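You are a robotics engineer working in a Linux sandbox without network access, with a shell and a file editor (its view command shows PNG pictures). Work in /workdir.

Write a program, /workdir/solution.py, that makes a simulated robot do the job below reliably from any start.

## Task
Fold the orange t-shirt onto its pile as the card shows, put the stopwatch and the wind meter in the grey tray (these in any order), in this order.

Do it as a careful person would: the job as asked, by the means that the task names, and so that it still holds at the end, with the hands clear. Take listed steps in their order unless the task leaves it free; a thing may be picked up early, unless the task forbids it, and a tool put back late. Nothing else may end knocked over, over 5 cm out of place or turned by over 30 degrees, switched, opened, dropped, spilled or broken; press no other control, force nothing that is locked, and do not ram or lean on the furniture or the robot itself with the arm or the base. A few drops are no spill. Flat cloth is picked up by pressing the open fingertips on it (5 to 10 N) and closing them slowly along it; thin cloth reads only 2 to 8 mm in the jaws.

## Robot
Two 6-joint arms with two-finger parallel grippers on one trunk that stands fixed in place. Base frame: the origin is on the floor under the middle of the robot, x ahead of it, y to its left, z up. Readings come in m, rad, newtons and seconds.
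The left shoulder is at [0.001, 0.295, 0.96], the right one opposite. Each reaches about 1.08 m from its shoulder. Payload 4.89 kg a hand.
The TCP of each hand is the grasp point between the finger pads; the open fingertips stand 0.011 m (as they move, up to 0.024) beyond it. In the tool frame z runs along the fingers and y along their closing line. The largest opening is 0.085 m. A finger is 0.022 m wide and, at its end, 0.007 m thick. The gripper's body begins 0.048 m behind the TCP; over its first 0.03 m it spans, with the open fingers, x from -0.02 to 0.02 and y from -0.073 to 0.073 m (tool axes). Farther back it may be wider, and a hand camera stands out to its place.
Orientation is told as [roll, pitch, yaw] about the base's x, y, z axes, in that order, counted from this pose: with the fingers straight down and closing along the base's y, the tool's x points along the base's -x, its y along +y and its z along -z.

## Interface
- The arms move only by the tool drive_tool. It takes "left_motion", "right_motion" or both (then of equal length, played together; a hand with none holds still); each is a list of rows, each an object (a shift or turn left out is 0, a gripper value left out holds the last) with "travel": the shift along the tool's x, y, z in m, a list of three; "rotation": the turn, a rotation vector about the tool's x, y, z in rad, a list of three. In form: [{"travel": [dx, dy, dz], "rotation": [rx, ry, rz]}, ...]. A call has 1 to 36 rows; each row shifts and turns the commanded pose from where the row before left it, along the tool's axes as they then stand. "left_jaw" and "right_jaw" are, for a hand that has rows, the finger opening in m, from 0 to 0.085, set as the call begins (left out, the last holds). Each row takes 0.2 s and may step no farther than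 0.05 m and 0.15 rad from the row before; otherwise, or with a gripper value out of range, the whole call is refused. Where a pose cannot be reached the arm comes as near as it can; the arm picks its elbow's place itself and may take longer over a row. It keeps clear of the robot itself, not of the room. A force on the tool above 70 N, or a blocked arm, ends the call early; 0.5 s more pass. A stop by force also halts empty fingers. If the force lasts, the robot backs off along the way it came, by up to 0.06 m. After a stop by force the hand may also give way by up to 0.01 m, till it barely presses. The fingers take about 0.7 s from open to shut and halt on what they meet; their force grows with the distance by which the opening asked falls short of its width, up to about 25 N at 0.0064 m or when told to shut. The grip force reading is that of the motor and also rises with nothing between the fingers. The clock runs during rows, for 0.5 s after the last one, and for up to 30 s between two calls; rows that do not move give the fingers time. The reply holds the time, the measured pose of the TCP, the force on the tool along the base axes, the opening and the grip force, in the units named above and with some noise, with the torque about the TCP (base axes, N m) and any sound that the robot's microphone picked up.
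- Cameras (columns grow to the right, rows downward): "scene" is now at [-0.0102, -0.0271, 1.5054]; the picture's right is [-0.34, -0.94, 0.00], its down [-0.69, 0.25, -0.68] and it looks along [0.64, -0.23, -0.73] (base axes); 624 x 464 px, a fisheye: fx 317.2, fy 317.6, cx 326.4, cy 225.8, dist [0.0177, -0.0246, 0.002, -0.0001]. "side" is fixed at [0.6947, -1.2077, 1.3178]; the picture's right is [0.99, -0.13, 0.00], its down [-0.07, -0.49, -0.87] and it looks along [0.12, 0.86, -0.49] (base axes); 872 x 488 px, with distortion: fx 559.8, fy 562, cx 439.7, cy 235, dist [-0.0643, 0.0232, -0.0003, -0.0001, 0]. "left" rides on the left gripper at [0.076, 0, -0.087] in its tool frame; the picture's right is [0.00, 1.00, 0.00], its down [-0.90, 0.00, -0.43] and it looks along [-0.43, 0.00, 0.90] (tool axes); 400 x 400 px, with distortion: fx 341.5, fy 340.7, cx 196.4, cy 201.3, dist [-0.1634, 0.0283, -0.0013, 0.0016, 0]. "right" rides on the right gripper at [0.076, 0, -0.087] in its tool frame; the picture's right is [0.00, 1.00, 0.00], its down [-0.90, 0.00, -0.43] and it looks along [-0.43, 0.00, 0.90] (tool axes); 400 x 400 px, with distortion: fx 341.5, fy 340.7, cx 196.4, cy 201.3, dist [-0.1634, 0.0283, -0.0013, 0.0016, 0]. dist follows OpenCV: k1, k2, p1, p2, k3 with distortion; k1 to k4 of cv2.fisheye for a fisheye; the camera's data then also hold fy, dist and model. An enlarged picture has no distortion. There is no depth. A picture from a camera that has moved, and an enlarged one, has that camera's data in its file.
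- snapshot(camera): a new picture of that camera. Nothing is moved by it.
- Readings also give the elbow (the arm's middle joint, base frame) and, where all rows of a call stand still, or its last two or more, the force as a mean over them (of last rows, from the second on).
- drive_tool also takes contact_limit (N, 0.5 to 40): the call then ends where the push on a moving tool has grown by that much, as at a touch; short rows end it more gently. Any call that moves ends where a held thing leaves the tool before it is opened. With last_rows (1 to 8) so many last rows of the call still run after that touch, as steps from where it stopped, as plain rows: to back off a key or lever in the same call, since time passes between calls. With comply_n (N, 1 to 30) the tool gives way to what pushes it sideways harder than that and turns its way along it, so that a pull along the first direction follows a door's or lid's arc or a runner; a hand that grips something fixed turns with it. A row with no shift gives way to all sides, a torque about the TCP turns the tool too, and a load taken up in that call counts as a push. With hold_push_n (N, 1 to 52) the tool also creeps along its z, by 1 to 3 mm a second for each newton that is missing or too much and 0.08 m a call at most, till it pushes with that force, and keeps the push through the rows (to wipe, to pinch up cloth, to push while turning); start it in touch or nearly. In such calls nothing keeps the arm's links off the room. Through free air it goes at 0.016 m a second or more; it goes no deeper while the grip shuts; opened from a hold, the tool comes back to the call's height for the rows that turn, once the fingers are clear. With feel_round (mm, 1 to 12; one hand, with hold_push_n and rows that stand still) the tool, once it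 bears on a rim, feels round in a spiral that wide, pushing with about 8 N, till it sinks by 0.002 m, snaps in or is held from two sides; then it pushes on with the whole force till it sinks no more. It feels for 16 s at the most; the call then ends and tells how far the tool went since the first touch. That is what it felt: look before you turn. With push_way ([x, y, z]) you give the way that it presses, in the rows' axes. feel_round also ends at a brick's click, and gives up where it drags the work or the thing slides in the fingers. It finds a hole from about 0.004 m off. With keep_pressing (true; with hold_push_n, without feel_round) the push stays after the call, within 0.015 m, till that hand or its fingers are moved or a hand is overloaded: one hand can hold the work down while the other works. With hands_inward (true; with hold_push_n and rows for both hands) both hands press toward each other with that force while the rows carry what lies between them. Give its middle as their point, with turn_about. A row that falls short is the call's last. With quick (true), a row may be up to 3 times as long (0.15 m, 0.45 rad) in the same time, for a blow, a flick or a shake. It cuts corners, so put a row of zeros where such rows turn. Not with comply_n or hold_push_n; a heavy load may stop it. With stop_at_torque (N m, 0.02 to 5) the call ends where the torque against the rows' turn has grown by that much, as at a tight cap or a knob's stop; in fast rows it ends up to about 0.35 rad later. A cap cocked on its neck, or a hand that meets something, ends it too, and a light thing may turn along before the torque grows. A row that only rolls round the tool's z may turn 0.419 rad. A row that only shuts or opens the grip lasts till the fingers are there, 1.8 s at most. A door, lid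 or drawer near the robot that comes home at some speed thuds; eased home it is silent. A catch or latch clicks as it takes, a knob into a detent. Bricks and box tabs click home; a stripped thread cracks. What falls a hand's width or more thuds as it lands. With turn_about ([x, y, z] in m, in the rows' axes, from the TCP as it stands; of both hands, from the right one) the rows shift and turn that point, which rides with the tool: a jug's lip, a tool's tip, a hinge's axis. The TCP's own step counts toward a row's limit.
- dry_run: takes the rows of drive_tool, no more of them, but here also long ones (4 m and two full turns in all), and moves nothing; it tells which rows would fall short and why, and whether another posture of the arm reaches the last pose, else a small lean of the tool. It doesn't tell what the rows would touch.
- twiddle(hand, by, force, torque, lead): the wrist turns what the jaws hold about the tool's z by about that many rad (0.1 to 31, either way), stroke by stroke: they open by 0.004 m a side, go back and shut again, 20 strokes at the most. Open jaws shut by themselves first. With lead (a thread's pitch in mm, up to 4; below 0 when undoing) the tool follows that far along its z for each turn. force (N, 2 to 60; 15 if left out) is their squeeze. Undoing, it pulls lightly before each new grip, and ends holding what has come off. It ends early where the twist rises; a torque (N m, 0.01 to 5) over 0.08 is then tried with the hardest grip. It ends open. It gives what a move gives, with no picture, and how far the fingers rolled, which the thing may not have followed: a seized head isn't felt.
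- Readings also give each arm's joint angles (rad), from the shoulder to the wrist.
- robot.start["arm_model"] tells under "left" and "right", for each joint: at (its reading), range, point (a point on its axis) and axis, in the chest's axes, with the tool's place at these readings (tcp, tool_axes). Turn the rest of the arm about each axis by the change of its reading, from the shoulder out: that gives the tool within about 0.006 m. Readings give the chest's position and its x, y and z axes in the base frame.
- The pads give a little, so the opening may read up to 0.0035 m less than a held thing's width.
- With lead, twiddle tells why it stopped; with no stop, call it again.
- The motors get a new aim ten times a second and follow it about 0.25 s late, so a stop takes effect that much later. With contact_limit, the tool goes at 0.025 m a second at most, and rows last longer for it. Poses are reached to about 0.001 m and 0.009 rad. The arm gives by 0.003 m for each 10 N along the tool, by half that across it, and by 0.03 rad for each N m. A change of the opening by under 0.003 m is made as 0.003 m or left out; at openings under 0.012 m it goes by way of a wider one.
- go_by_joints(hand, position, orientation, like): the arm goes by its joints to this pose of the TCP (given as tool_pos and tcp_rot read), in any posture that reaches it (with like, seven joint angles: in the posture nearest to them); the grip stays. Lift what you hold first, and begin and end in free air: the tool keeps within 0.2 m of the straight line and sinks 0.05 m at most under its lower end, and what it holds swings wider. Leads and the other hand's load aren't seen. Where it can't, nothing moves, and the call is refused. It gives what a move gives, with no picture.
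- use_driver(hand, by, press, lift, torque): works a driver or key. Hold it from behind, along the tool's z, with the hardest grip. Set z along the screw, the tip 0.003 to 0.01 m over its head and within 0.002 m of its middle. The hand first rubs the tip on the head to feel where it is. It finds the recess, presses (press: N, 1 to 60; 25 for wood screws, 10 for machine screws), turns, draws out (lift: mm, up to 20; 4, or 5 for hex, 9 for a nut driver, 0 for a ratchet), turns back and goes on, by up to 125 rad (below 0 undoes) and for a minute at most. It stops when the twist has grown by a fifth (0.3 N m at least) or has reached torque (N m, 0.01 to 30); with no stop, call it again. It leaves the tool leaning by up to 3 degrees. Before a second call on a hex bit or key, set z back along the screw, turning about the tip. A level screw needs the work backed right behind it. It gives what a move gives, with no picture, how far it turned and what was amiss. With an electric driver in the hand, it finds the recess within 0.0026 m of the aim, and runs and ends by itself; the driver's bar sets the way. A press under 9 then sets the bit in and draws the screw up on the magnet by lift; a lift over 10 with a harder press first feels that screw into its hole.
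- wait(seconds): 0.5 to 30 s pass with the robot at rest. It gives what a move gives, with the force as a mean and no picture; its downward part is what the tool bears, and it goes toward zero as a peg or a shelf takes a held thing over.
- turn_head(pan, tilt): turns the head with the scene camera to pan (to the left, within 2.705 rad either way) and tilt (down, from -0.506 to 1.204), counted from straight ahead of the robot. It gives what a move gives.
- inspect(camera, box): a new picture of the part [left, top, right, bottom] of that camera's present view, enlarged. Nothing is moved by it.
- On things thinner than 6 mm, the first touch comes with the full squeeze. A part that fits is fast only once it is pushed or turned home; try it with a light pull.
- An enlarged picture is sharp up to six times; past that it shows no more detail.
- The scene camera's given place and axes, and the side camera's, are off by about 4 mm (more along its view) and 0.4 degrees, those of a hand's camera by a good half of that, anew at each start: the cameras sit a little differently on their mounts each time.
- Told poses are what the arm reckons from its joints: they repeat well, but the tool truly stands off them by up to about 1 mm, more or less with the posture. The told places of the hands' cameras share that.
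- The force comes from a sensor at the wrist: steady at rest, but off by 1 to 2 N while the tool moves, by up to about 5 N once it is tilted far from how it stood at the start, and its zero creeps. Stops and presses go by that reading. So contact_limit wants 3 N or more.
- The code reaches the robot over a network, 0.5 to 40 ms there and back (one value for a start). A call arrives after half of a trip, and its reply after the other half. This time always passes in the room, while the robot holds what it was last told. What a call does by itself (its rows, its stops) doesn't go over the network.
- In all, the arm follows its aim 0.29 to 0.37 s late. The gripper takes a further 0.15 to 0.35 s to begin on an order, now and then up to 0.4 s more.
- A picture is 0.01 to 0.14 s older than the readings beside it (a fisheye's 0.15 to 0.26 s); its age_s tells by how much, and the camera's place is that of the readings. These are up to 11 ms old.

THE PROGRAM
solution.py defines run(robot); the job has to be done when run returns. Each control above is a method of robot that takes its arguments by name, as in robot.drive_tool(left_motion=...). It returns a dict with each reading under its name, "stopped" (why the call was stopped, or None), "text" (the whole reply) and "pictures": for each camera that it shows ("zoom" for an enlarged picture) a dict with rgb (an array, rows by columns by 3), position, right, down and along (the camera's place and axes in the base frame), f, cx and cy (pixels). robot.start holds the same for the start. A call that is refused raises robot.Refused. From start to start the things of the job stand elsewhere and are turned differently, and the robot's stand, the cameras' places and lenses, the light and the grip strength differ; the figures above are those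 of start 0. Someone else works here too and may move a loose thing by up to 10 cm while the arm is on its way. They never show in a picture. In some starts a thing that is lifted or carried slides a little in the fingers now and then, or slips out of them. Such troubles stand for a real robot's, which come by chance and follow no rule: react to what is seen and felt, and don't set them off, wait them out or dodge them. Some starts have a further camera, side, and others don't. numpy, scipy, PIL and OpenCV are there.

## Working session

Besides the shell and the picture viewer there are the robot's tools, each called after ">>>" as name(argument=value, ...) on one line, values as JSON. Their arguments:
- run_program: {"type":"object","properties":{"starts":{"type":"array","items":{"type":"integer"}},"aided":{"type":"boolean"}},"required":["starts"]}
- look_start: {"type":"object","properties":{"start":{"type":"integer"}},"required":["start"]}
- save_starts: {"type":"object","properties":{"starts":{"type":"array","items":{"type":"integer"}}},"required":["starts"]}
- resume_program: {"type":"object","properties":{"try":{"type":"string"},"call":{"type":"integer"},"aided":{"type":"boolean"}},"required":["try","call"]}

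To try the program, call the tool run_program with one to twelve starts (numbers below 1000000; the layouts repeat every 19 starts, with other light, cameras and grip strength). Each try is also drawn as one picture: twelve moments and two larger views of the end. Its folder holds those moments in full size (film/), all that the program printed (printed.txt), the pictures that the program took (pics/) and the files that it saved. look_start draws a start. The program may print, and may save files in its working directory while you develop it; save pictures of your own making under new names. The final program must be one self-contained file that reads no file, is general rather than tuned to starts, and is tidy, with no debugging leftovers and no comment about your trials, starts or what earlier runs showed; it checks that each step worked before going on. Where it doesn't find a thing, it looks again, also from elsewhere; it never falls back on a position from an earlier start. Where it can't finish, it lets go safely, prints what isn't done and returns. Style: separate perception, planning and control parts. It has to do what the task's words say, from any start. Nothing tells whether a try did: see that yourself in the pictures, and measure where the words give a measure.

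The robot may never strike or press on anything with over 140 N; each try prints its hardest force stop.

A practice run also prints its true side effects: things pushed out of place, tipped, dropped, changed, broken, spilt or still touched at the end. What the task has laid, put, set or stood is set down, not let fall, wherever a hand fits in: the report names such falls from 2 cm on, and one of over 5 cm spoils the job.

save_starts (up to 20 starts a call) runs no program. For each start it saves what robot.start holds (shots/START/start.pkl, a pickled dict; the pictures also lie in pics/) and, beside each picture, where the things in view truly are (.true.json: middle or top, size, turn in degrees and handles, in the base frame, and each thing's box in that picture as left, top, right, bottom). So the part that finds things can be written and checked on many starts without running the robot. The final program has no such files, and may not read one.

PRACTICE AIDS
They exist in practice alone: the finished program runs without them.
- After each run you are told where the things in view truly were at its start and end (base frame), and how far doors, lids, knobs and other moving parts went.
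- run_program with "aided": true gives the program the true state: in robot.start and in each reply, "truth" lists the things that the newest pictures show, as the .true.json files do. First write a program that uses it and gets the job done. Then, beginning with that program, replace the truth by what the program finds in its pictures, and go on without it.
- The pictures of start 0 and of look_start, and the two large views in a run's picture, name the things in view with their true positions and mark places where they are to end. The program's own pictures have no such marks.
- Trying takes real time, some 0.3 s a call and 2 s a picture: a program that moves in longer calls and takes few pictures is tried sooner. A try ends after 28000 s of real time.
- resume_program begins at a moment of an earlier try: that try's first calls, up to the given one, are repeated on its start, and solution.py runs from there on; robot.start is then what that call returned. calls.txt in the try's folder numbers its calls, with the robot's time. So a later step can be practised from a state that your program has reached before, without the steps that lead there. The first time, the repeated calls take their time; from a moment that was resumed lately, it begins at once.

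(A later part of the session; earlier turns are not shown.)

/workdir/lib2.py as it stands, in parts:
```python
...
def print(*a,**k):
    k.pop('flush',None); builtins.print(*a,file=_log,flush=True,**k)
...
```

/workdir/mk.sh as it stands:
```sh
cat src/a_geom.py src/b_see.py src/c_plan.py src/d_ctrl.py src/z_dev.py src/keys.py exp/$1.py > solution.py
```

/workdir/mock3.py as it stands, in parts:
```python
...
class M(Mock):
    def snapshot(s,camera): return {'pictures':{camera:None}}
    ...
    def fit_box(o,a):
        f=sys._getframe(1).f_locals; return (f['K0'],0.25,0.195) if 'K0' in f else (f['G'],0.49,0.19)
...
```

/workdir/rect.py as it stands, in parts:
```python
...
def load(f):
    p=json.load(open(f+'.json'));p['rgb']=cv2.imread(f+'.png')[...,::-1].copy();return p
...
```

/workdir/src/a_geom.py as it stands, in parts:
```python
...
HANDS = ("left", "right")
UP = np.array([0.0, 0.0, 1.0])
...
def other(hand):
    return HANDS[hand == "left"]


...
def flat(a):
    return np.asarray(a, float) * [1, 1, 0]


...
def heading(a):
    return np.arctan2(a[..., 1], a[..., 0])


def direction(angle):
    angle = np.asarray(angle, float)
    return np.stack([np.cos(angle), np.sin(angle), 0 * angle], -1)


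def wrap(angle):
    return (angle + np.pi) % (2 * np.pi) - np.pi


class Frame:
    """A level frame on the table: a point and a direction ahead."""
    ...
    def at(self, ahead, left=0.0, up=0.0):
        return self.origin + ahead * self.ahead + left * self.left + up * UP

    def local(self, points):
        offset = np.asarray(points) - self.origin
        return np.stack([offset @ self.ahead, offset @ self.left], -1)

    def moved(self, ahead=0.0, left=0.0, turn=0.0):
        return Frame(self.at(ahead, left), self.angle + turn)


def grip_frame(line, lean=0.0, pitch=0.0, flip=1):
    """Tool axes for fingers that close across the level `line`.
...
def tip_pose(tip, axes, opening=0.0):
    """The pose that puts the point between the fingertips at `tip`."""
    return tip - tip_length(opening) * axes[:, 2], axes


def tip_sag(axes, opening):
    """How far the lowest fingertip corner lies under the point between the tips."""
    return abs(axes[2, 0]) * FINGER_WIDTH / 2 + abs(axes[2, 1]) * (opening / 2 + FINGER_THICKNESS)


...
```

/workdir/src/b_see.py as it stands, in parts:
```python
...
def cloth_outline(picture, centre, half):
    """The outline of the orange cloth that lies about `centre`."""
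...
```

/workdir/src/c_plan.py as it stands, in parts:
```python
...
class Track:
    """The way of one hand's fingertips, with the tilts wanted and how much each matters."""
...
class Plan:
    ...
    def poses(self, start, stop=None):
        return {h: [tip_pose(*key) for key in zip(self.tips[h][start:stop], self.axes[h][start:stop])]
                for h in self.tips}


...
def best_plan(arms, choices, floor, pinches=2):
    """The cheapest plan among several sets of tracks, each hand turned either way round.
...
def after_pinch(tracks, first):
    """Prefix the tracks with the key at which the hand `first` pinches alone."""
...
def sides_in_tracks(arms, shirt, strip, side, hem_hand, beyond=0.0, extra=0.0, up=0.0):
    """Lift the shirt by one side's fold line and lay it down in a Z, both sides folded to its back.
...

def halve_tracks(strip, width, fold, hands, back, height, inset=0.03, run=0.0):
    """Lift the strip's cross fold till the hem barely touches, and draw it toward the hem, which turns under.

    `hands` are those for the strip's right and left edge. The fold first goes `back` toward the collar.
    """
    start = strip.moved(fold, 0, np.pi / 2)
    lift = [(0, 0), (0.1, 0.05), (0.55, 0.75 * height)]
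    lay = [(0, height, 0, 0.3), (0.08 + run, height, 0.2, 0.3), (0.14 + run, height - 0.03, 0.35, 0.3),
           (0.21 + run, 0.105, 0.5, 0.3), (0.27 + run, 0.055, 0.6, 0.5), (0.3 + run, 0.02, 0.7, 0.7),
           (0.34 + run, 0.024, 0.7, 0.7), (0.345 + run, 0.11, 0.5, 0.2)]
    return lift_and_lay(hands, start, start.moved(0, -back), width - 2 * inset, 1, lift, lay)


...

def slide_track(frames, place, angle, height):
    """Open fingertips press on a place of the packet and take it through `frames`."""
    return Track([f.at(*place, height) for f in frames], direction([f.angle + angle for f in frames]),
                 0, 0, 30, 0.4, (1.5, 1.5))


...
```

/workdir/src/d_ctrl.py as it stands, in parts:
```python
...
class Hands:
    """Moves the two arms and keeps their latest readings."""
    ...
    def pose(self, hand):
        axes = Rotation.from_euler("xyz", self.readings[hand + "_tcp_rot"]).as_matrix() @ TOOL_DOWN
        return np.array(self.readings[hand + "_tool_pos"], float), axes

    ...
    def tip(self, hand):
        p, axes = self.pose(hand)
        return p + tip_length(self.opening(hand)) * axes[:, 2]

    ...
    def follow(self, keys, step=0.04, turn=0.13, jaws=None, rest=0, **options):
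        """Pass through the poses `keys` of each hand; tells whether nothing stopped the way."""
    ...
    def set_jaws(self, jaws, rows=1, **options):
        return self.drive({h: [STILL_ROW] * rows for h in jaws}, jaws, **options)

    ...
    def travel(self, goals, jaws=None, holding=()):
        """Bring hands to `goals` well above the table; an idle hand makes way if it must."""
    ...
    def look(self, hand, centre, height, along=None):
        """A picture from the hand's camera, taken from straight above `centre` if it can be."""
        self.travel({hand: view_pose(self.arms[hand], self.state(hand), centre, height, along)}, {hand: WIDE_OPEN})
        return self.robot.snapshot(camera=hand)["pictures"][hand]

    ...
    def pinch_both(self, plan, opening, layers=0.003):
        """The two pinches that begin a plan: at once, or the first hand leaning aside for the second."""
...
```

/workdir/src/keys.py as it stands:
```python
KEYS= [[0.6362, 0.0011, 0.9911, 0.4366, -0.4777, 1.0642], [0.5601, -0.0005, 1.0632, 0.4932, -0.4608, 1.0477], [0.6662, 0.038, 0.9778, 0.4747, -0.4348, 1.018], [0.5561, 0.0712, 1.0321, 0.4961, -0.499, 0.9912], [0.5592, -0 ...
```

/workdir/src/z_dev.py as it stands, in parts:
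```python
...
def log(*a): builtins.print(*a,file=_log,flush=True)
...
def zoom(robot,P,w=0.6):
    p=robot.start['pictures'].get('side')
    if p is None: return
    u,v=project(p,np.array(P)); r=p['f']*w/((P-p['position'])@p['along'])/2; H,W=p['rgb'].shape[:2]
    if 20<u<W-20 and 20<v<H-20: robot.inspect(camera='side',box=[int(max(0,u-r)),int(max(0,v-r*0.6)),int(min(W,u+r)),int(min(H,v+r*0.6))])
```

```bash
cd /workdir; python3 - <<'E'
import pickle,json,glob
s=pickle.load(open('shots/0/start.pkl','rb'))
for f in sorted(glob.glob('shots/0/pics/*scene*.true.json')):
    for t in json.load(open(f)) if isinstance(json.load(open(f)),list) else json.load(open(f))['things']:
        print({k:v for k,v in t.items() if k not in('box',)})
E
cat mock3.py | head -70; cat sheet.py; ls runs/013_start0 runs/013_start0/film | head -50; tail -5 runs/013_start0/log.txt | cut -c1-200
```

```text
{'name': 'orange t-shirt', 'centre': [0.869, -0.23, 0.742], 'corners': [[0.609, -0.047, 0.742], [0.609, -0.412, 0.743], [0.996, -0.504, 0.743], [0.996, 0.045, 0.743]], 'top_z': 0.747, 'own_corners': [[0.609, -0.047, 0.742], [0.609, -0.412, 0.743], [0.996, -0.504, 0.743], [0.996, 0.045, 0.743]], 'lies_open': 1.0, 'neck': [1.093, -0.23, 0.742]}
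{'name': 'stopwatch', 'centre': [0.806, -0.457, 0.749], 'size': [0.054, 0.056, 0.018], 'yaw': -58.0, 'tilt': 0, 'foot_top_z': [0.74, 0.758]}
{'name': 'grey tray', 'top': [0.738, 0.119, 0.744], 'size': [0.13, 0.13], 'yaw': -106.0}
{'name': 'wind meter', 'centre': [0.794, -0.681, 0.749], 'size': [0.04, 0.1, 0.019], 'yaw': 108.0, 'tilt': 0, 'foot_top_z': [0.74, 0.759]}
{'name': 'open day tray', 'centre': [0.738, 0.119, 0.752], 'size': [0.14, 0.14, 0.025], 'yaw': -106.0, 'tilt': 0, 'foot_top_z': [0.74, 0.765]}
{'name': 'folded orange t-shirt', 'centre': [0.97, 0.178, 0.771], 'size': [0.215, 0.244, 0.021], 'yaw': -89.0, 'tilt': 0, 'foot_top_z': [0.761, 0.781]}
"""plan check with ideal cloth; also checks each driven row against the arm model"""
import sys,os; sys.path.insert(0,'/workdir'); from mock import *
os.makedirs('/tmp/m',exist_ok=True); os.chdir('/tmp/m')
g={}; exec(compile(open('/workdir/solution.py').read(),'solution.py','exec'),g)
Frame=g['Frame']; S={}
class M(Mock):
    def snapshot(s,camera): return {'pictures':{camera:None}}
    def drive_tool(s,**a):
        arms={h:g['Arm'](s.start['arm_model'][h],np.array(s.start['chest position'])) for h in('left','right')}
        n=max(len(a.get(h+'_motion',[])) for h in arms); st={}
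        for h in arms:
            p=np.array(s.st[h+'_tool_pos']);R=Rot.from_euler('xyz',s.st[h+'_tcp_rot']).as_matrix()@R0; L=[(p,R)]
            for r in a.get(h+'_motion',[{'travel':[0,0,0],'rotation':[0,0,0]}]*n):
                p=p+R@r['travel'];R=R@Rot.from_rotvec(r['rotation']).as_matrix(); L.append((p,R))
            st[h]=arms[h].solve(*map(np.array,zip(*L)))
            w=(min(st[h]['reach'].min(),st[h]['room'].min()+0.02),g['lowest'](st[h]).min(),abs(np.unwrap(st[h]['roll'])).max())
            if w[0]<0.004 or w[1]<0.742 or w[2]>3.02: g['log']('WARN',h,np.round(w,3))
        gp=g['gap'](*st.values()).min()
        if gp<0.025: g['log']('WARN gap %.3f'%gp)
        return Mock.drive_tool(s,**a)
if __name__=='__main__':
    g['cloth_outline']=lambda *a:np.zeros((3,3)); g['zoom']=lambda *a:None
    def fit_box(o,a):
        f=sys._getframe(1).f_locals; return (f['K0'],0.25,0.195) if 'K0' in f else (f['G'],0.49,0.19)
    g.update(fit_box=fit_box,print_points=lambda *a:np.zeros((3,3)),match_print=lambda m,p,G:(G.moved(0.01,0.01,0.1),1))
    for k in sys.argv[1:]: g['log']('=====',k); g['run'](M(int(k)))
import sys,glob,cv2,numpy as np,os
def sheet(files,out,nc=3,w=640,h=None):
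    ims=[]
    for f in files:
        im=cv2.imread(f); s=w/im.shape[1]
        hh=h or int(w*0.6)
        s=min(s,hh/im.shape[0]); im=cv2.resize(im,None,fx=s,fy=s,interpolation=cv2.INTER_AREA)
        c=np.zeros((hh,w,3),np.uint8); c[:im.shape[0],:im.shape[1]]=im[:hh,:w]
        cv2.putText(c,os.path.basename(f)[:-4],(5,18),0,0.6,(0,255,0),2); ims.append(c)
    while len(ims)%nc: ims.append(ims[0]*0)
    cv2.imwrite(out,np.vstack([np.hstack(ims[i:i+nc]) for i in range(0,len(ims),nc)]))
if __name__=='__main__':
    # sheet.py RUN [pattern] [nc] [w]
    d=sorted(glob.glob('runs/*'))[-1] if len(sys.argv)<2 or sys.argv[1]=='-' else glob.glob('runs/%s*'%sys.argv[1])[0]
    pats=(sys.argv[2] if len(sys.argv)>2 else '*').split(',')
    fs=sorted(set(f for p in pats for f in glob.glob(d+'/pics/'+p+'.png') if not os.path.basename(f).startswith('000')))
    sheet(fs,'pics/sheet.png',int(sys.argv[3]) if len(sys.argv)>3 else 3,int(sys.argv[4]) if len(sys.argv)>4 else 600); print(d,len(fs))
runs/013_start0:
calls.txt
film
film.png
log.txt
m_1.png
m_2.png
m_3.png
m_4.png
m_5.png
pics
printed.txt
solution.py

runs/013_start0/film:
00_0s.png
01_11s.png
02_27s.png
03_41s.png
04_55s.png
05_71s.png
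06_76s.png
07_88s.png
08_105s.png
09_120s.png
10_134s.png
11_148s.png
slide<main t=143.1 r=1121 |l [0.968, 0.18, 0.805] F[0.1, -0.3, 0.0] op 0.0800 g 0 
slide<main t=144.4 r=1148 |l [0.96, 0.18, 0.889] F[0.1, 0.2, -1.0] op 0.0800 g 0 
travel<look t=147.9 r=1156 |l [0.916, 0.238, 1.055] F[0.7, 0.6, 0.3] op 0.0848 g 0 
PILED L 0.279 W 0.210 [-0.033 -0.023] turn 4.5 [0.142, 0.234, 0.21, 0.213, 0.199]
PRINT [-0.006 -0.006] turn 2.9 q 0.64
```

View /workdir/start0/pics/000_side.png

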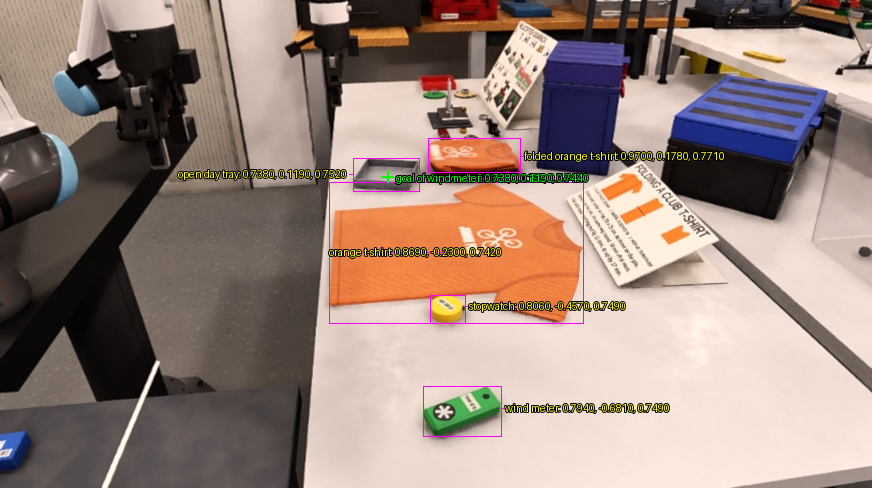

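```bash
cd /workdir; cat > exp/e11a.py <<'E'
def top(robot,b,tag):
    r=robot.snapshot(camera='side' if 'side' in robot.start['pictures'] else 'scene')
    log('TOP  ',tag,[(t['centre'],t['yaw']) for t in r['truth'] if t['name'].startswith('folded')])
def main(robot):
    b=Hands(robot); b.table=0.74; th={t['name']:t for t in robot.start['truth']}; t=th['orange t-shirt']; c=np.array(t['own_corners']); hem=(c[0]+c[1])/2; hem[2]=0.74
    S=Frame(hem,heading(np.array(t['neck'])-hem)); P=S.moved(0.97-0.609,0.408); h='left'; op=0.08; R=grip_frame(S.ahead)
    top(robot,b,'start')
    for F,dv in((3,0.02),(10,-0.02)):
        p=P.at(-0.04,0,0.041); b.travel({h:tip_pose(p+0.004*UP,R,op)},{h:op}); b.set_jaws({h:op},8,hold_push_n=F)
        q=b.pose(h)[0]
        for i in(1,2): b.follow({h:[(q+dv*i/2*S.left,R)]},0.005,rest=2)
        b.follow({h:[(q+dv*S.left+0.05*UP,R)]}); top(robot,b,F); zoom(robot,P.at(0,0,0.02),0.35)
    R=grip_frame(-S.left,0,0.4); p=P.at(0,0.13,0.012); b.travel({h:tip_pose(p,R,op)}); 
    for i in(1,2,3): b.follow({h:[tip_pose(p-0.015*i*S.left,R,op)]},0.005,rest=2)
    b.follow({h:[tip_pose(p+0.08*UP,R,op)]}); top(robot,b,'push'); zoom(robot,P.at(0,0,0.02),0.35)
    b.look(h,P.at(0,0,0.04),0.36)
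def run(robot):
    try: main(robot)
    except Exception:
        import traceback; log(traceback.format_exc())
E
sh mk.sh e11a; python3 -c "
import pickle
for k in range(19): print(k,'side' in pickle.load(open(f'shots/{k}/start.pkl','rb'))['pictures'],end='; ')"
```

```text
0 True; 1 True; 2 True; 3 True; 4 True; 5 True; 6 True; 7 True; 8 True; 9 True; 10 True; 11 True; 12 True; 13 True; 14 True; 15 True; 16 True; 17 True; 18 True; 
```

>>> run_program(starts=[0], aided=true)

```text
start 0: the program ran to its end; ended at 37 s after 24 calls; force stops 0; side effects: none; picture: runs/014_start0/film.png
truly, at the start (base frame, m): orange t-shirt middle [0.869, -0.23, 0.742], its own corners (two of the hem, then the upper outer ends) [[0.609, -0.047, 0.742], [0.609, -0.412, 0.743], [0.996, -0.504, 0.743], [0.996, 0.045, 0.743]], the middle of its top edge [1.093, -0.23, 0.742], 100% lying open; stopwatch middle [0.806, -0.457, 0.749], turned -58.0 degrees; grey tray top [0.738, 0.119, 0.744], turned -106.0 degrees; wind meter middle [0.794, -0.681, 0.749], turned 108.0 degrees; open day tray middle [0.738, 0.119, 0.752], turned -106.0 degrees; folded orange t-shirt middle [0.97, 0.178, 0.771], turned -89.0 degrees
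truly, at the end (base frame, m): orange t-shirt middle [0.869, -0.23, 0.742], its own corners (two of the hem, then the upper outer ends) [[0.609, -0.047, 0.742], [0.609, -0.412, 0.743], [0.996, -0.504, 0.742], [0.993, 0.042, 0.745]], the middle of its top edge [1.093, -0.23, 0.742], 100% lying open; stopwatch middle [0.806, -0.457, 0.749], turned -58.0 degrees; grey tray top [0.738, 0.119, 0.744], turned -106.0 degrees; wind meter middle [0.794, -0.681, 0.749], turned 108.0 degrees; folded orange t-shirt middle [0.965, 0.147, 0.771], turned -92.0 degrees; folded orange t-shirt middle [0.974, 0.148, 0.75], turned -94.0 degrees; open day tray middle [0.738, 0.119, 0.752], turned -106.0 degrees; swash plate middle [0.995, 0.355, 0.749], turned -90.0 degrees; bearing block middle [0.925, 0.385, 0.746], turned -90.0 degrees; blue tool box lid middle [1.273, 0.205, 1.01], turned to -0.0 degrees (shut 0.0, open 100.0); shaft collar middle [0.99, 0.435, 0.747], turned -90.0 degrees; rotor head middle [1.08, 0.42, 0.755], turned -90.0 degrees; blue tool box middle [1.281, 0.202, 0.855], turned 65.0 degrees
truly, parts that move: blue tool box lid turns from 0 (shut) to 100 (open) degrees: -0 at the start, -0 to -0 on the way, -0 at the end
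```

```bash
cd /workdir; cut -c1-200 runs/014_start0/log.txt; ls runs/014_start0/pics; python3 sheet.py 014 '*zoom*,*left*' 2 640
```

```text
TOP   start [([0.97, 0.178, 0.771], -89.0)]
travel<main t=3.6 r=7 |l [0.93, 0.178, 0.798] F[0.7, 0.1, 0.4] op 0.0803 g 0 
set_jaws<main t=5.9 r=13 |l [0.93, 0.178, 0.792] F[0.7, 0.2, 1.5] op 0.0803 g 0 
main<run t=7.4 r=20 |l [0.931, 0.187, 0.791] F[0.2, -0.5, 0.8] op 0.0803 g 0 
main<run t=9.1 r=25 |l [0.93, 0.199, 0.792] F[0.8, -0.1, 1.0] op 0.0803 g 1 
main<run t=10.2 r=28 |l [0.93, 0.198, 0.841] F[0.8, 0.0, -0.1] op 0.0803 g 0 
TOP   3 [([0.97, 0.181, 0.771], -89.0), ([0.978, 0.185, 0.75], -92.0)]
travel<main t=13.6 r=36 |l [0.931, 0.179, 0.799] F[1.2, -0.3, 0.2] op 0.0803 g 0 
set_jaws<main t=15.9 r=44 |l [0.931, 0.179, 0.788] F[-2.1, 0.3, 8.4] op 0.0816 g 3 
main<run t=18.1 r=51 |l [0.931, 0.17, 0.788] F[-0.5, 3.6, 9.3] op 0.0813 g 5 
main<run t=19.9 r=57 |l [0.932, 0.159, 0.79] F[0.6, 0.3, 3.5] op 0.0800 g 1 [('stopped', 'stopped in row 5 (left hand): the held thing left the tool; the commanded pose is now the measured one')]
main<run t=21.0 r=61 |l [0.931, 0.158, 0.836] F[0.8, -0.2, -0.5] op 0.0792 g 0 
TOP   10 [([0.97, 0.171, 0.771], -88.0), ([0.979, 0.176, 0.75], -91.0)]
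travel<main t=26.6 r=69 |l [0.97, 0.313, 0.763] F[1.6, 0.1, 1.1] op 0.0792 g 0 
main<run t=28.6 r=73 |l [0.971, 0.299, 0.764] F[1.3, 1.2, 0.1] op 0.0792 g 0 
main<run t=30.5 r=77 |l [0.971, 0.284, 0.765] F[1.1, 2.7, 3.5] op 0.0795 g 1 
main<run t=32.4 r=89 |l [0.97, 0.267, 0.764] F[1.1, 3.0, 3.7] op 0.0800 g 2 
main<run t=33.7 r=93 |l [0.97, 0.313, 0.842] F[0.9, 0.6, 0.7] op 0.0792 g 0 
TOP   push [([0.965, 0.147, 0.771], -92.0), ([0.974, 0.148, 0.75], -94.0)]
travel<look t=36.9 r=100 |l [0.892, 0.155, 1.041] F[0.4, 0.2, -0.7] op 0.0851 g 0 
000_left.json
000_left.png
000_right.json
000_right.png
000_scene.json
000_scene.png
000_side.json
000_side.png
001_side.json
001_side.png
008_side.json
008_side.png
009_zoom.json
009_zoom.png
017_side.json
017_side.png
018_zoom.json
018_zoom.png
026_side.json
026_side.png
027_zoom.json
027_zoom.png
029_left.json
029_left.png
runs/014_start0 4
```

View /workdir/pics/sheet.png

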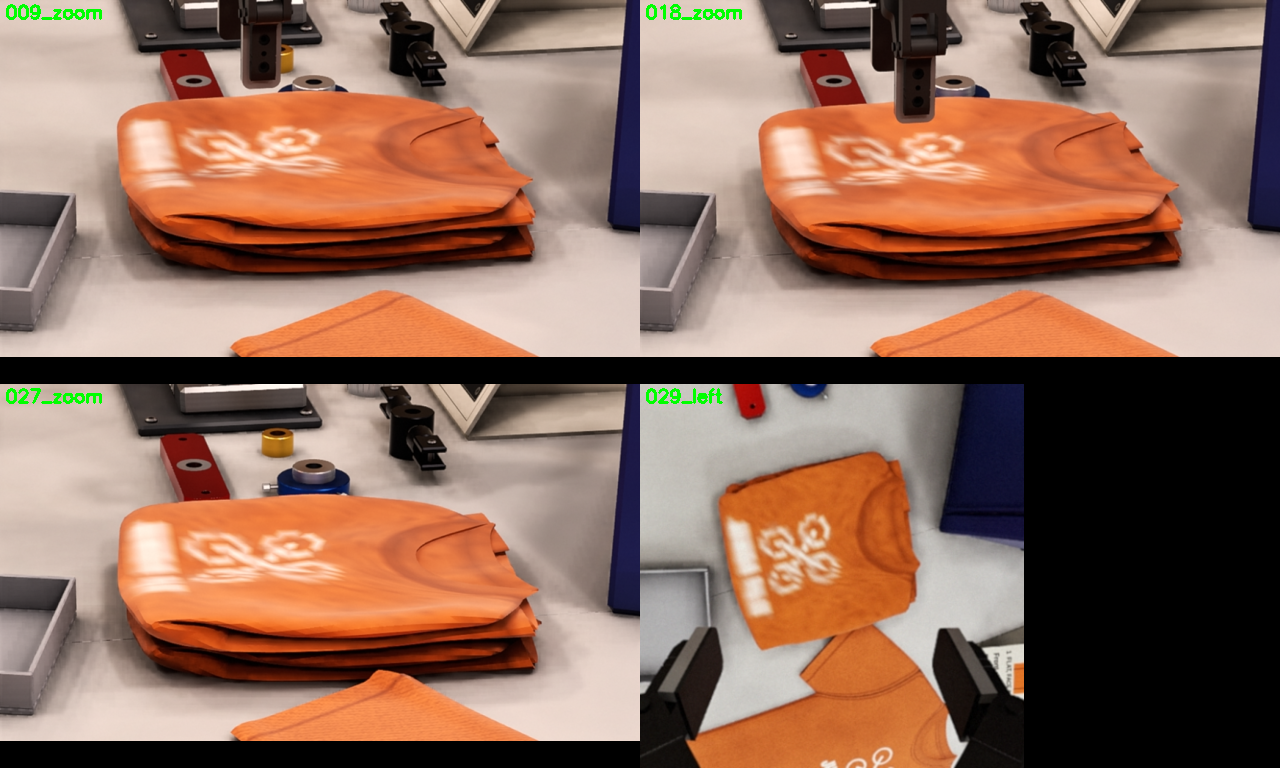

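```bash
cd /workdir; cat > /tmp/tv.py <<'E'
import pickle,sys,numpy as np,cv2,json,glob
g={}; exec(open('src/a_geom.py').read()+open('src/b_see.py').read(),g)
ims=[]
for k in map(int,sys.argv[1:]):
    s=pickle.load(open(f'shots/{k}/start.pkl','rb')); T=json.load(open(glob.glob(f'shots/{k}/pics/*scene*.true.json')[0])); T=T if isinstance(T,list) else T['things']
    t=[t for t in T if t['name']=='orange t-shirt'][0]; c=np.array(t['own_corners']); hem=(c[0]+c[1])/2; hem[2]=0.74
    S=g['Frame'](hem,g['heading'](np.array(t['neck'])-hem)).moved(-0.609)
    u,v=np.meshgrid(np.arange(1.35,0.45,-0.002),np.arange(1.1,-0.7,-0.002),indexing='ij'); P=S.origin+u[...,None]*S.ahead+v[...,None]*S.left
    for cam in('scene','side'):
        p=s['pictures'][cam]; x,y=g['project'](p,P); im=cv2.remap(np.ascontiguousarray(p['rgb']),x.astype('f4'),y.astype('f4'),1)[...,::-1].copy()
        for a in np.arange(0.5,1.35,0.1): cv2.putText(im,'%.1f'%a,(0,int((1.35-a)/0.002)),0,0.4,(0,255,0))
        for a in np.arange(-0.6,1.1,0.1): cv2.putText(im,'|%.1f'%a,(int((1.1-a)/0.002),445),0,0.4,(0,255,0))
        ims.append(im)
cv2.imwrite('pics/tv.png',np.vstack([np.hstack(ims[i:i+2]) for i in range(0,len(ims),2)]))
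E
python3 /tmp/tv.py 0 8
```

```text
(no output)
```

View /workdir/pics/tv.png

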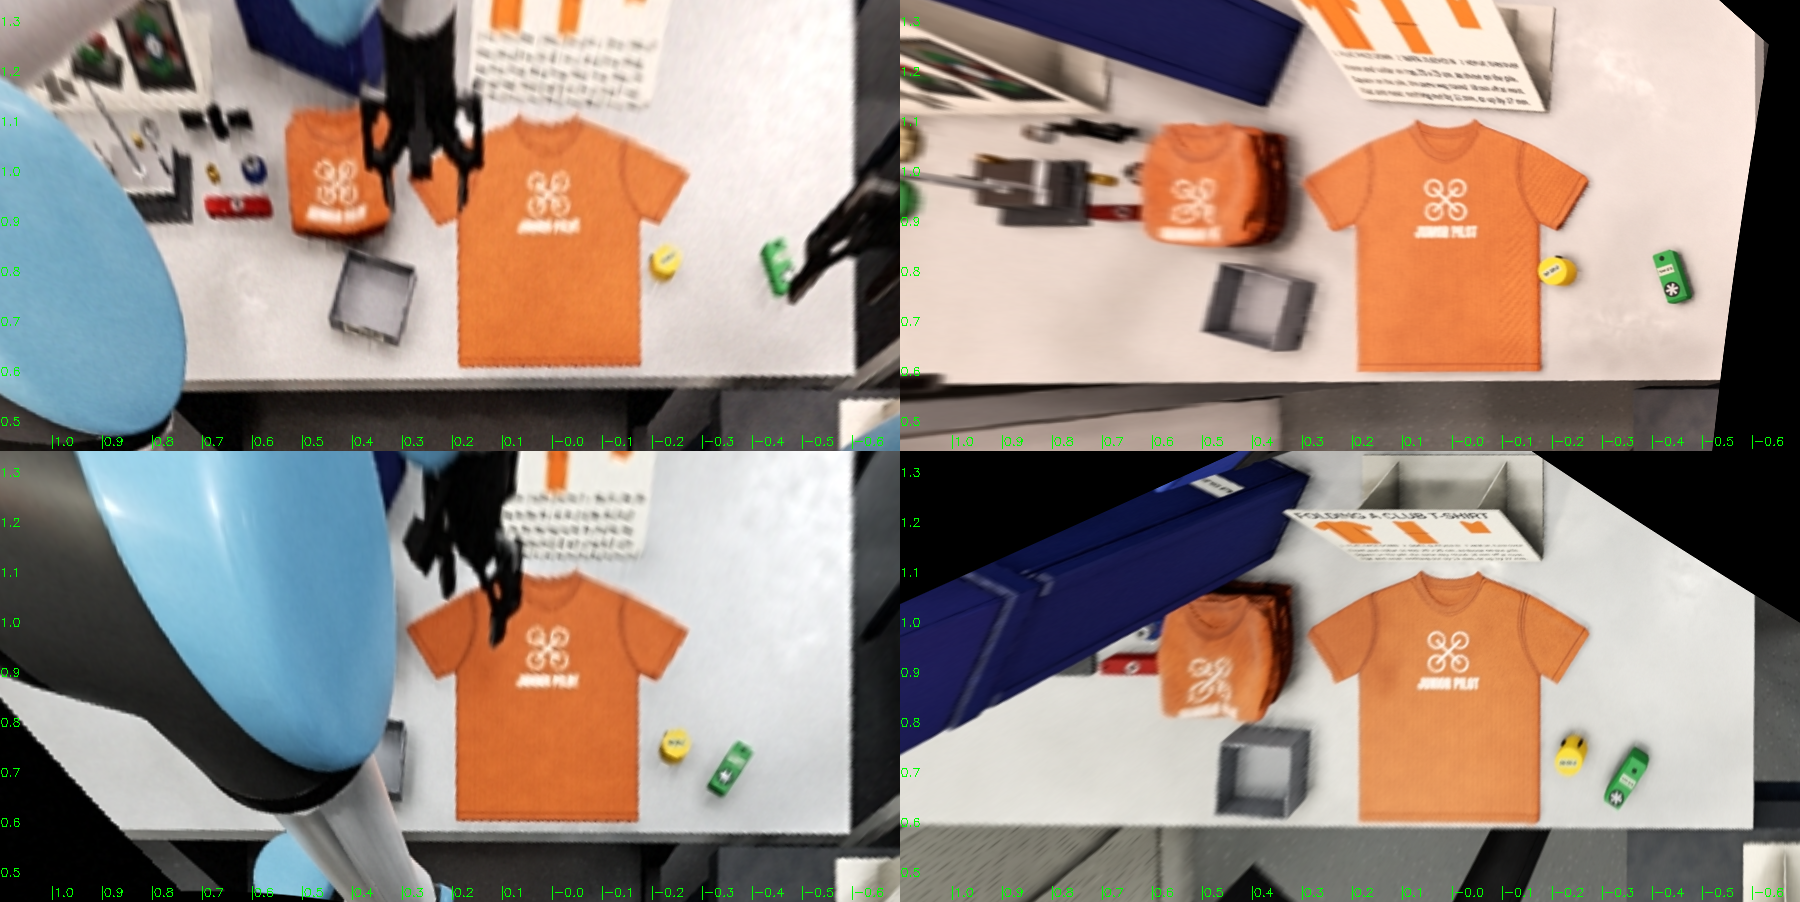

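```bash
cd /workdir; cp src/c_plan.py src/old_c_plan_U10.py; python3 - <<'E'
s=open('src/c_plan.py').read()
a=s.index('def halve_tracks'); b=s.index('def slide_track')
s=s[:a]+'''def halve_tracks(fold, goal, span, hands, lift, length, drag=0.0):
    """Lift the strip by its cross fold till both halves hang, and lay them down with the hem half underneath.

    `fold` and `goal` are frames at the fold's middle that point to the collar, before and after;
    `hands` are those for the strip's right and left edge; `lift` has rows of (ahead, height, lean).
    """
    top = goal.origin[2] - fold.origin[2] + length + 0.04
    keys = [(fold.moved(ahead), height, lean, 0.3) for ahead, height, lean in lift]
    start, end = keys[-1][0], goal.moved(length + drag)
    for share in (0, 0.35, 0.7, 1):
        keys.append((Frame(start.origin + share * flat(end.origin - start.origin),
                           start.angle + share * wrap(end.angle - start.angle)), top, 0, 0.3))
    lay = [(length + drag, length - 0.002, 0.1, 0.3), (0.8 * length, 0.86 * length, 0.25, 0.3),
           (0.5 * length, 0.58 * length, 0.5, 0.3), (0.06, 0.075, 0.7, 0.4), (0.02, 0.035, 0.85, 0.5),
           (0.0, 0.016, 0.9, 0.7), (-0.04, 0.02, 0.9, 0.7), (-0.05, 0.1, 0.7, 0.2)]
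    keys += [(goal.moved(ahead), *rest) for ahead, *rest in lay]
    frames, heights, lean, firm = zip(*keys)
    return {h: Track([f.at(0, sign * span / 2, z) for f, z in zip(frames, heights)], [f.left for f in frames],
                     -np.array(lean), 0, firm, 0.25) for h, sign in zip(hands, (-1, 1))}


'''+s[b:]
s=s.replace('''    return Track([f.at(*place, height) for f in frames], direction([f.angle + angle for f in frames]),''','''    return Track([f.at(*place, height) for f in frames], direction([f.angle + angle for f in frames]),''')
open('src/c_plan.py','w').write(s)
E
cat > exp/e11.py <<'E'
LIFT={'A':[(0,0,0),(0,0.06,0),(0,0.2,0)],
 'B':[(0,0,0),(0,0.04,0),(-0.05,0.11,0.3),(-0.14,0.2,0.4),(-0.2,0.27,0.2)],
 'C':[(0,0,0),(0.01,0.05,0),(0.06,0.13,-0.2),(0.12,0.2,-0.2),(0.12,0.27,0)],
 'D':[(0,0,0),(0.01,0.05,0),(0.06,0.09,0),(0.11,0.1,0),(0.02,0.14,0.3),(-0.06,0.2,0.4),(-0.12,0.27,0.2)],
 'E':[(0,0,0),(0.01,0.05,0),(0.06,0.11,0),(0.1,0.15,0),(0.02,0.15,0.2),(-0.08,0.11,0.5),(-0.15,0.07,0.6),(-0.11,0.14,0.5),(-0.04,0.22,0.2),(-0.02,0.27,0)]}
# side, lift, inset, press
V={0:(-1,'A',0.025,10),1:(-1,'B',0.025,6),2:(-1,'C',0.025,15),3:(-1,'D',0.025,10),9:(-1,'E',0.025,20),5:(1,'B',0.04,10),
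   4:(1,'C',0.04,6),17:(1,'D',0.04,15),6:(1,'E',0.04,10),13:(1,'B',0.025,10),11:(1,'C',0.025,15),8:(1,'E',0.025,10)}
def which(robot):
    key=np.array(robot.start['left_tool_pos']+robot.start['right_tool_pos'])
    return int(np.argmin(np.abs(np.array(KEYS)-key).sum(1)))
def shift_thing(b,h,t,to,yaw_to):
    c=np.array(t['centre']); yaw=np.radians(t['yaw']+90); head=heading(c-b.arms[h].base)
    if t['name']=='stopwatch': yaw=head
    yaw=head+(yaw-head+np.pi/2)%np.pi-np.pi/2
    g=(np.array([c[0],c[1],0.758]),grip_frame(direction(yaw))); y2=grip_frame(direction(yaw+(yaw_to-yaw+np.pi/2)%np.pi-np.pi/2))
    b.travel({h:(g[0]+0.006*UP,g[1])},{h:0.08}); b.set_jaws({h:0.0},3); p=np.array([to[0],to[1],0.765])
    try: b.travel({h:(p,y2)}); b.set_jaws({h:0.08},2); b.follow({h:[(p+0.08*UP,y2)]})
    except Trouble as e: log('SLIP ',e); p,R=b.pose(h); b.follow({h:[(p+0.08*UP,R)]})
def widths(F,o,L):
    x,y=F.local(o).T; r=[]
    for e in np.linspace(0.03,L-0.04,5):
        m=abs(x-e)<0.008
        if m.any(): r.append((round(float(y[m].min()),3),round(float(y[m].max()),3)))
    return r
def piles(robot,S,tag):
    T=[t for t in robot.snapshot(camera='side').get('truth',[])+robot.snapshot(camera='scene').get('truth',[]) if t['name'].startswith('folded')]
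    T={t['centre'][2]>0.76:t for t in T}; log('PILE ',tag,[(S.moved(-0.609).local(t['centre']).round(3).tolist(),round(t['yaw']+90-np.degrees(S.angle))) for _,t in sorted(T.items())[::-1]])
    if True in T: t=T[True]; return Frame([*t['centre'][:2],0.74],np.radians(t['yaw']+90))
def measure(b,h,P,tag):
    c=P.at(0,0,0.052); b.pic=b.look(h,c,0.36); o=cloth_outline(b.pic,c,0.2); o[:,2]=0.74; zoom(b.robot,c,0.4)
    K,L,W=fit_box(o,P.angle); log(tag,'L %.3f W %.3f'%(L,W),P.local(K.at(L/2)).round(3),'turn %.1f'%np.degrees(wrap(K.angle-P.angle)),[round(y-x,3) for x,y in widths(K,o,L)])
def slide(b,keys,z,press):
    fr=[Frame(A.origin+s*(B.origin-A.origin),A.angle+s*wrap(B.angle-A.angle)) for A,B in zip(keys,keys[1:]) for s in(0,1/3,2/3)]+keys[-1:]
    h='left'; P=best_plan(b.arms,[({h:slide_track(fr,(0,0),a,z)},h) for a in (0,np.pi/2)],0.75,len(fr)); op=0.08
    ps=[tip_pose(p+tip_sag(R,op)*UP,R,op) for p,R in zip(P.tips[h],P.axes[h])]
    b.travel({h:(ps[0][0]+0.02*UP,ps[0][1])},{h:op}); b.follow({h:[ps[0]]},0.01); b.set_jaws({h:op},5,hold_push_n=press)
    i=1
    for _ in range(6):
        dz=b.pose(h)[0][2]-ps[0][0][2]; log('PRESS dz %.4f'%dz)
        if b.follow({h:[(p+dz*UP,R) for p,R in ps[i:]]},0.02,0.09,hold_push_n=press): break
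        p=b.pose(h)[0]; i=min(1+int(np.argmin([np.linalg.norm(flat(q-p)) for q,_ in ps])),len(ps)-1)
    p,R=b.pose(h); b.follow({h:[(p+0.02*UP,R),(p+0.02*UP-0.07*R[:,2],R)]})
def move_tray(b,wall,to,line):
    h='left'; R=grip_frame(line); b.travel({h:tip_pose(wall+0.012*UP,R,0.03)},{h:0.03}); b.set_jaws({h:0.0},3)
    b.follow({h:[tip_pose(p+0.018*UP,R,0.03) for p in (wall,to)]+[tip_pose(to+0.012*UP,R,0.03)]},0.03); b.set_jaws({h:0.03},2); b.follow({h:[tip_pose(to+0.08*UP,R,0.03)]})
def main(robot):
    b=Hands(robot); b.table=0.74; k=which(robot); side,lift,inset,press=V[k]; log(k,V[k]); arms=b.arms
    th={t['name']:t for t in robot.start['truth']}; t=th['orange t-shirt']; c=np.array(t['own_corners']); hem=(c[0]+c[1])/2; hem[2]=0.74
    S=Frame(hem,heading(np.array(t['neck'])-hem)); diag=abs(S.angle)>0.3; U=S.moved(-0.609)
    phi,cu,cv,hh=(88,0.1,-0.31,'right') if diag else (0,0.0,0.07,'left')
    G=S.moved(cu,cv,np.radians(phi)); th_=other(hh)
    ns=sorted(('stopwatch','wind meter'),key=lambda n:np.array(th[n]['centre'])@S.ahead)
    for n,o in zip(ns,ns[::-1]):
        u,v=S.local(th[n]['centre'])
        if diag and v>-0.39 and u<0.27:
            to=max([S.at(0.05,0.87),S.at(0.15,0.87)],key=lambda p:np.linalg.norm(flat(p-th[o]['centre'])))
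            shift_thing(b,'left',th[n],to,S.angle+np.pi/2); th[n]['centre']=to
    t=th['open day tray']; a=S.angle+(np.radians(t['yaw'])-S.angle+np.pi/4)%(np.pi/2)-np.pi/4; Y=Frame([*t['centre'][:2],0.74],a)
    move_tray(b,Y.at(0,0.0675),Y.at(0,0.0675)+S.at(0.085,0.68)-Y.origin,Y.ahead)
    P=best_plan(arms,[after_pinch(sides_in_tracks(arms,S,G,side,hh,0.025,0.005,0.012),hh)],0.75)
    b.pinch_both(P,0.036); b.follow(P.poses(2,8),0.04,rest=2); c=G.at(0.25,0,0.005)
    b.follow(P.poses(8,12),0.03); b.follow(P.poses(12,16),0.025)
    b.set_jaws({h:0.018 for h in HANDS}); b.follow(P.poses(16))
    o=cloth_outline(b.look(th_,c,0.5,G.ahead),c,0.33); o[:,2]=0.74
    F,L,W=fit_box(o,G.angle); log('STRIP L %.3f W %.3f'%(L,W),G.local(F.origin).round(3),'turn %.1f'%np.degrees(F.angle-G.angle),widths(G,o,L))
    home=U.moved(0.97,0.408,0.017)
    way=[home,U.moved(0.85,0.408,0.1),U.moved(0.72,0.41,1.6),U.moved(0.675,0.36,np.radians(105))] if diag else [home,U.moved(0.79,0.38)]
    slide(b,way,0.041,10); near=piles(robot,S,'near') or way[-1]
    hands=HANDS if diag else HANDS[::-1]; goal=Frame(near.at(-0.122,0,0.041),near.angle); n=len(LIFT[lift])+1
    P=best_plan(arms,[after_pinch(halve_tracks(F.moved(0.23),goal,W-2*inset,hands,LIFT[lift],0.255,0.0),f) for f in ('right','left')],0.755)
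    log('TILT ',np.degrees(P.tilts[:,:,[1,n,n+4,n+9]]).round().tolist())
    b.pinch_both(P,0.036,0.006)
    b.follow(P.poses(2,n-1),0.035); zoom(robot,(b.tip('left')+b.tip('right'))/2-0.1*UP,0.55)
    b.follow(P.poses(n-1,n+4),0.035,rest=3); zoom(robot,near.at(0.05,0,0.17),0.55); robot.snapshot(camera='scene')
    b.follow(P.poses(n+4,n+10),0.025)
    b.set_jaws({h:0.024 for h in HANDS}); b.follow(P.poses(n+10),0.025)
    near=piles(robot,S,'laid') or near; measure(b,'left',near,'LAID ')
    slide(b,[near]+way[-2::-1],0.055,press)
    measure(b,'left',piles(robot,S,'home') or home,'HOME ')
def run(robot):
    try: main(robot)
    except Exception:
        import traceback; log(traceback.format_exc())
E
sh mk.sh e11; sed -i "s/def snapshot(s,camera): return {'pictures':{camera:None}}/def snapshot(s,camera): return {'pictures':{camera:None}}/; s/return (f\['K0'\],0.25,0.195) if 'K0' in f else/return (f['P'],0.25,0.195) if 'tag' in f else/" mock3.py; python3 mock3.py 0 1 2 3 9 5 4 17 6 13 11 8; grep -E "=====|WARN|PLAN|TILT|Trouble|Error" /tmp/m/log.txt | cut -c1-200
```

```text
===== 0
PLAN cost 0.67 slack -0.000 {'left': -1, 'right': 1} left cpu 8.0
PLAN cost 0.00 slack -0.000 {'left': 1} left cpu 0.0
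PLAN cost 0.23 slack -0.000 {'right': 1, 'left': -1} left cpu 5.3
TILT  [[[-0.0, -12.0, -26.0, -56.0], [12.0, 15.0, 17.0, 10.0]], [[-3.0, -15.0, -14.0, -53.0], [-8.0, -14.0, -8.0, -5.0]]]
PLAN cost 0.00 slack -0.000 {'left': 1} left cpu 0.0
===== 1
PLAN cost 0.67 slack -0.000 {'left': -1, 'right': 1} left cpu 7.1
PLAN cost 0.00 slack -0.000 {'left': 1} left cpu 0.0
PLAN cost 0.22 slack -0.000 {'right': 1, 'left': 1} left cpu 6.2
TILT  [[[-0.0, -8.0, -26.0, -52.0], [10.0, 13.0, 18.0, 11.0]], [[-0.0, -3.0, -13.0, -52.0], [-6.0, -3.0, -3.0, -5.0]]]
PLAN cost 0.00 slack -0.000 {'left': 1} left cpu 0.0
===== 2
PLAN cost 0.67 slack -0.000 {'left': -1, 'right': 1} left cpu 6.7
PLAN cost 0.00 slack -0.000 {'left': 1} left cpu 0.0
PLAN cost 0.54 slack -0.000 {'right': 1, 'left': 1} left cpu 12.7
TILT  [[[-0.0, -19.0, -29.0, -57.0], [10.0, 15.0, 17.0, 10.0]], [[-8.0, -37.0, -21.0, -55.0], [-22.0, -26.0, -14.0, -8.0]]]
PLAN cost 0.00 slack -0.000 {'left': 1} left cpu 0.0
===== 3
PLAN cost 0.67 slack -0.000 {'left': -1, 'right': 1} left cpu 5.9
PLAN cost 0.00 slack -0.000 {'left': 1} left cpu 0.0
PLAN cost 0.30 slack -0.000 {'right': 1, 'left': 1} left cpu 12.9
TILT  [[[-0.0, -12.0, -26.0, -54.0], [7.0, 13.0, 19.0, 11.0]], [[-4.0, -12.0, -14.0, -53.0], [-9.0, -6.0, -3.0, -4.0]]]
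PLAN cost 0.00 slack -0.000 {'left': 1} left cpu 0.0
===== 9
PLAN cost 0.68 slack -0.000 {'left': -1, 'right': 1} left cpu 7.5
PLAN cost 0.00 slack -0.000 {'left': 1} left cpu 0.0
PLAN cost 0.29 slack -0.000 {'right': 1, 'left': -1} left cpu 10.4
TILT  [[[-0.0, -16.0, -29.0, -57.0], [4.0, 12.0, 17.0, 10.0]], [[-4.0, -13.0, -14.0, -53.0], [-16.0, -11.0, -7.0, -4.0]]]
PLAN cost 0.00 slack -0.000 {'left': 1} left cpu 0.0
===== 5
PLAN cost 0.46 slack -0.000 {'left': 1, 'right': 1} left cpu 6.2
PLAN cost 0.00 slack -0.000 {'left': 1} left cpu 0.1
PLAN cost 0.21 slack -0.000 {'right': 1, 'left': -1} right cpu 6.8
TILT  [[[-2.0, -15.0, -28.0, -57.0], [9.0, 14.0, 18.0, 11.0]], [[-0.0, -6.0, -15.0, -54.0], [-10.0, -6.0, -5.0, -3.0]]]
PLAN cost 0.00 slack -0.000 {'left': 1} left cpu 0.0
===== 4
PLAN cost 0.44 slack -0.000 {'left': -1, 'right': 1} left cpu 6.2
PLAN cost 0.01 slack -0.000 {'left': 1} left cpu 0.0
PLAN cost 0.72 slack -0.000 {'right': 1, 'left': -1} left cpu 12.0
TILT  [[[-0.0, -15.0, -26.0, -56.0], [9.0, 12.0, 15.0, 9.0]], [[-10.0, -48.0, -26.0, -56.0], [-25.0, -29.0, -16.0, -9.0]]]
PLAN cost 0.01 slack -0.000 {'left': 1} left cpu 0.0
===== 17
PLAN cost 0.51 slack -0.000 {'left': -1, 'right': 1} left cpu 7.0
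PLAN cost 0.02 slack -0.000 {'left': 1} left cpu 0.0
PLAN cost 2.39 slack -0.002 {'right': -1, 'left': -1} left cpu 14.3
TILT  [[[-0.0, -9.0, -21.0, -55.0], [9.0, 14.0, 17.0, 12.0]], [[-13.0, -17.0, -16.0, -53.0], [-25.0, -20.0, -19.0, -17.0]]]
PLAN cost 0.02 slack -0.000 {'left': 1} left cpu 0.0
===== 6
PLAN cost 0.52 slack -0.000 {'left': -1, 'right': 1} left cpu 7.6
PLAN cost 0.02 slack -0.000 {'left': 1} left cpu 0.0
PLAN cost 2.31 slack -0.002 {'right': -1, 'left': -1} left cpu 18.6
TILT  [[[-0.0, -10.0, -22.0, -55.0], [7.0, 13.0, 16.0, 11.0]], [[-11.0, -19.0, -15.0, -53.0], [-25.0, -27.0, -21.0, -17.0]]]
PLAN cost 0.02 slack -0.000 {'left': 1} left cpu 0.0
===== 13
PLAN cost 0.75 slack -0.000 {'right': 1, 'left': 1} right cpu 3.6
PLAN cost 0.00 slack 0.044 {'left': 1} left cpu 0.0
PLAN cost 105.67 slack -0.031 {'left': 1, 'right': -1} right cpu 7.5
TILT  [[[0.0, -5.0, -45.0, -56.0], [-0.0, -14.0, -9.0, -7.0]], [[-4.0, -10.0, -39.0, -54.0], [-11.0, -17.0, -27.0, -11.0]]]
WARN left [0.012 0.9   3.036]
WARN right [-0.001  0.9    0.466]
WARN gap 0.001
WARN left [0.215 0.794 3.036]
WARN right [-0.001  0.797  0.481]
WARN gap 0.003
PLAN cost 0.00 slack 0.044 {'left': 1} left cpu 0.0
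===== 11
PLAN cost 0.71 slack -0.000 {'right': 1, 'left': -1} right cpu 10.7
PLAN cost 0.00 slack 0.044 {'left': 1} left cpu 0.0
PLAN cost 488.69 slack -0.052 {'left': -1, 'right': -1} right cpu 8.8
TILT  [[[0.0, -3.0, -25.0, -53.0], [13.0, 1.0, -17.0, 3.0]], [[-5.0, -7.0, -28.0, -54.0], [-3.0, -21.0, -33.0, -14.0]]]
WARN right [-0.01   0.9    0.575]
WARN gap -0.017
WARN right [-0.019  0.797  0.574]
WARN gap -0.017
PLAN cost 0.00 slack 0.044 {'left': 1} left cpu 0.0
===== 8
PLAN cost 0.71 slack -0.000 {'right': 1, 'left': -1} right cpu 10.3
PLAN cost 0.00 slack 0.044 {'left': 1} left cpu 0.0
PLAN cost 456.35 slack -0.059 {'left': -1, 'right': -1} right cpu 12.6
TILT  [[[0.0, -7.0, -25.0, -54.0], [19.0, 5.0, -17.0, 3.0]], [[-3.0, -6.0, -28.0, -54.0], [-1.0, -15.0, -34.0, -14.0]]]
WARN right [-0.004  0.9    0.599]
WARN gap -0.025
WARN right [-0.017  0.797  0.599]
WARN gap -0.024
PLAN cost 0.00 slack 0.044 {'left': 1} left cpu 0.0
```

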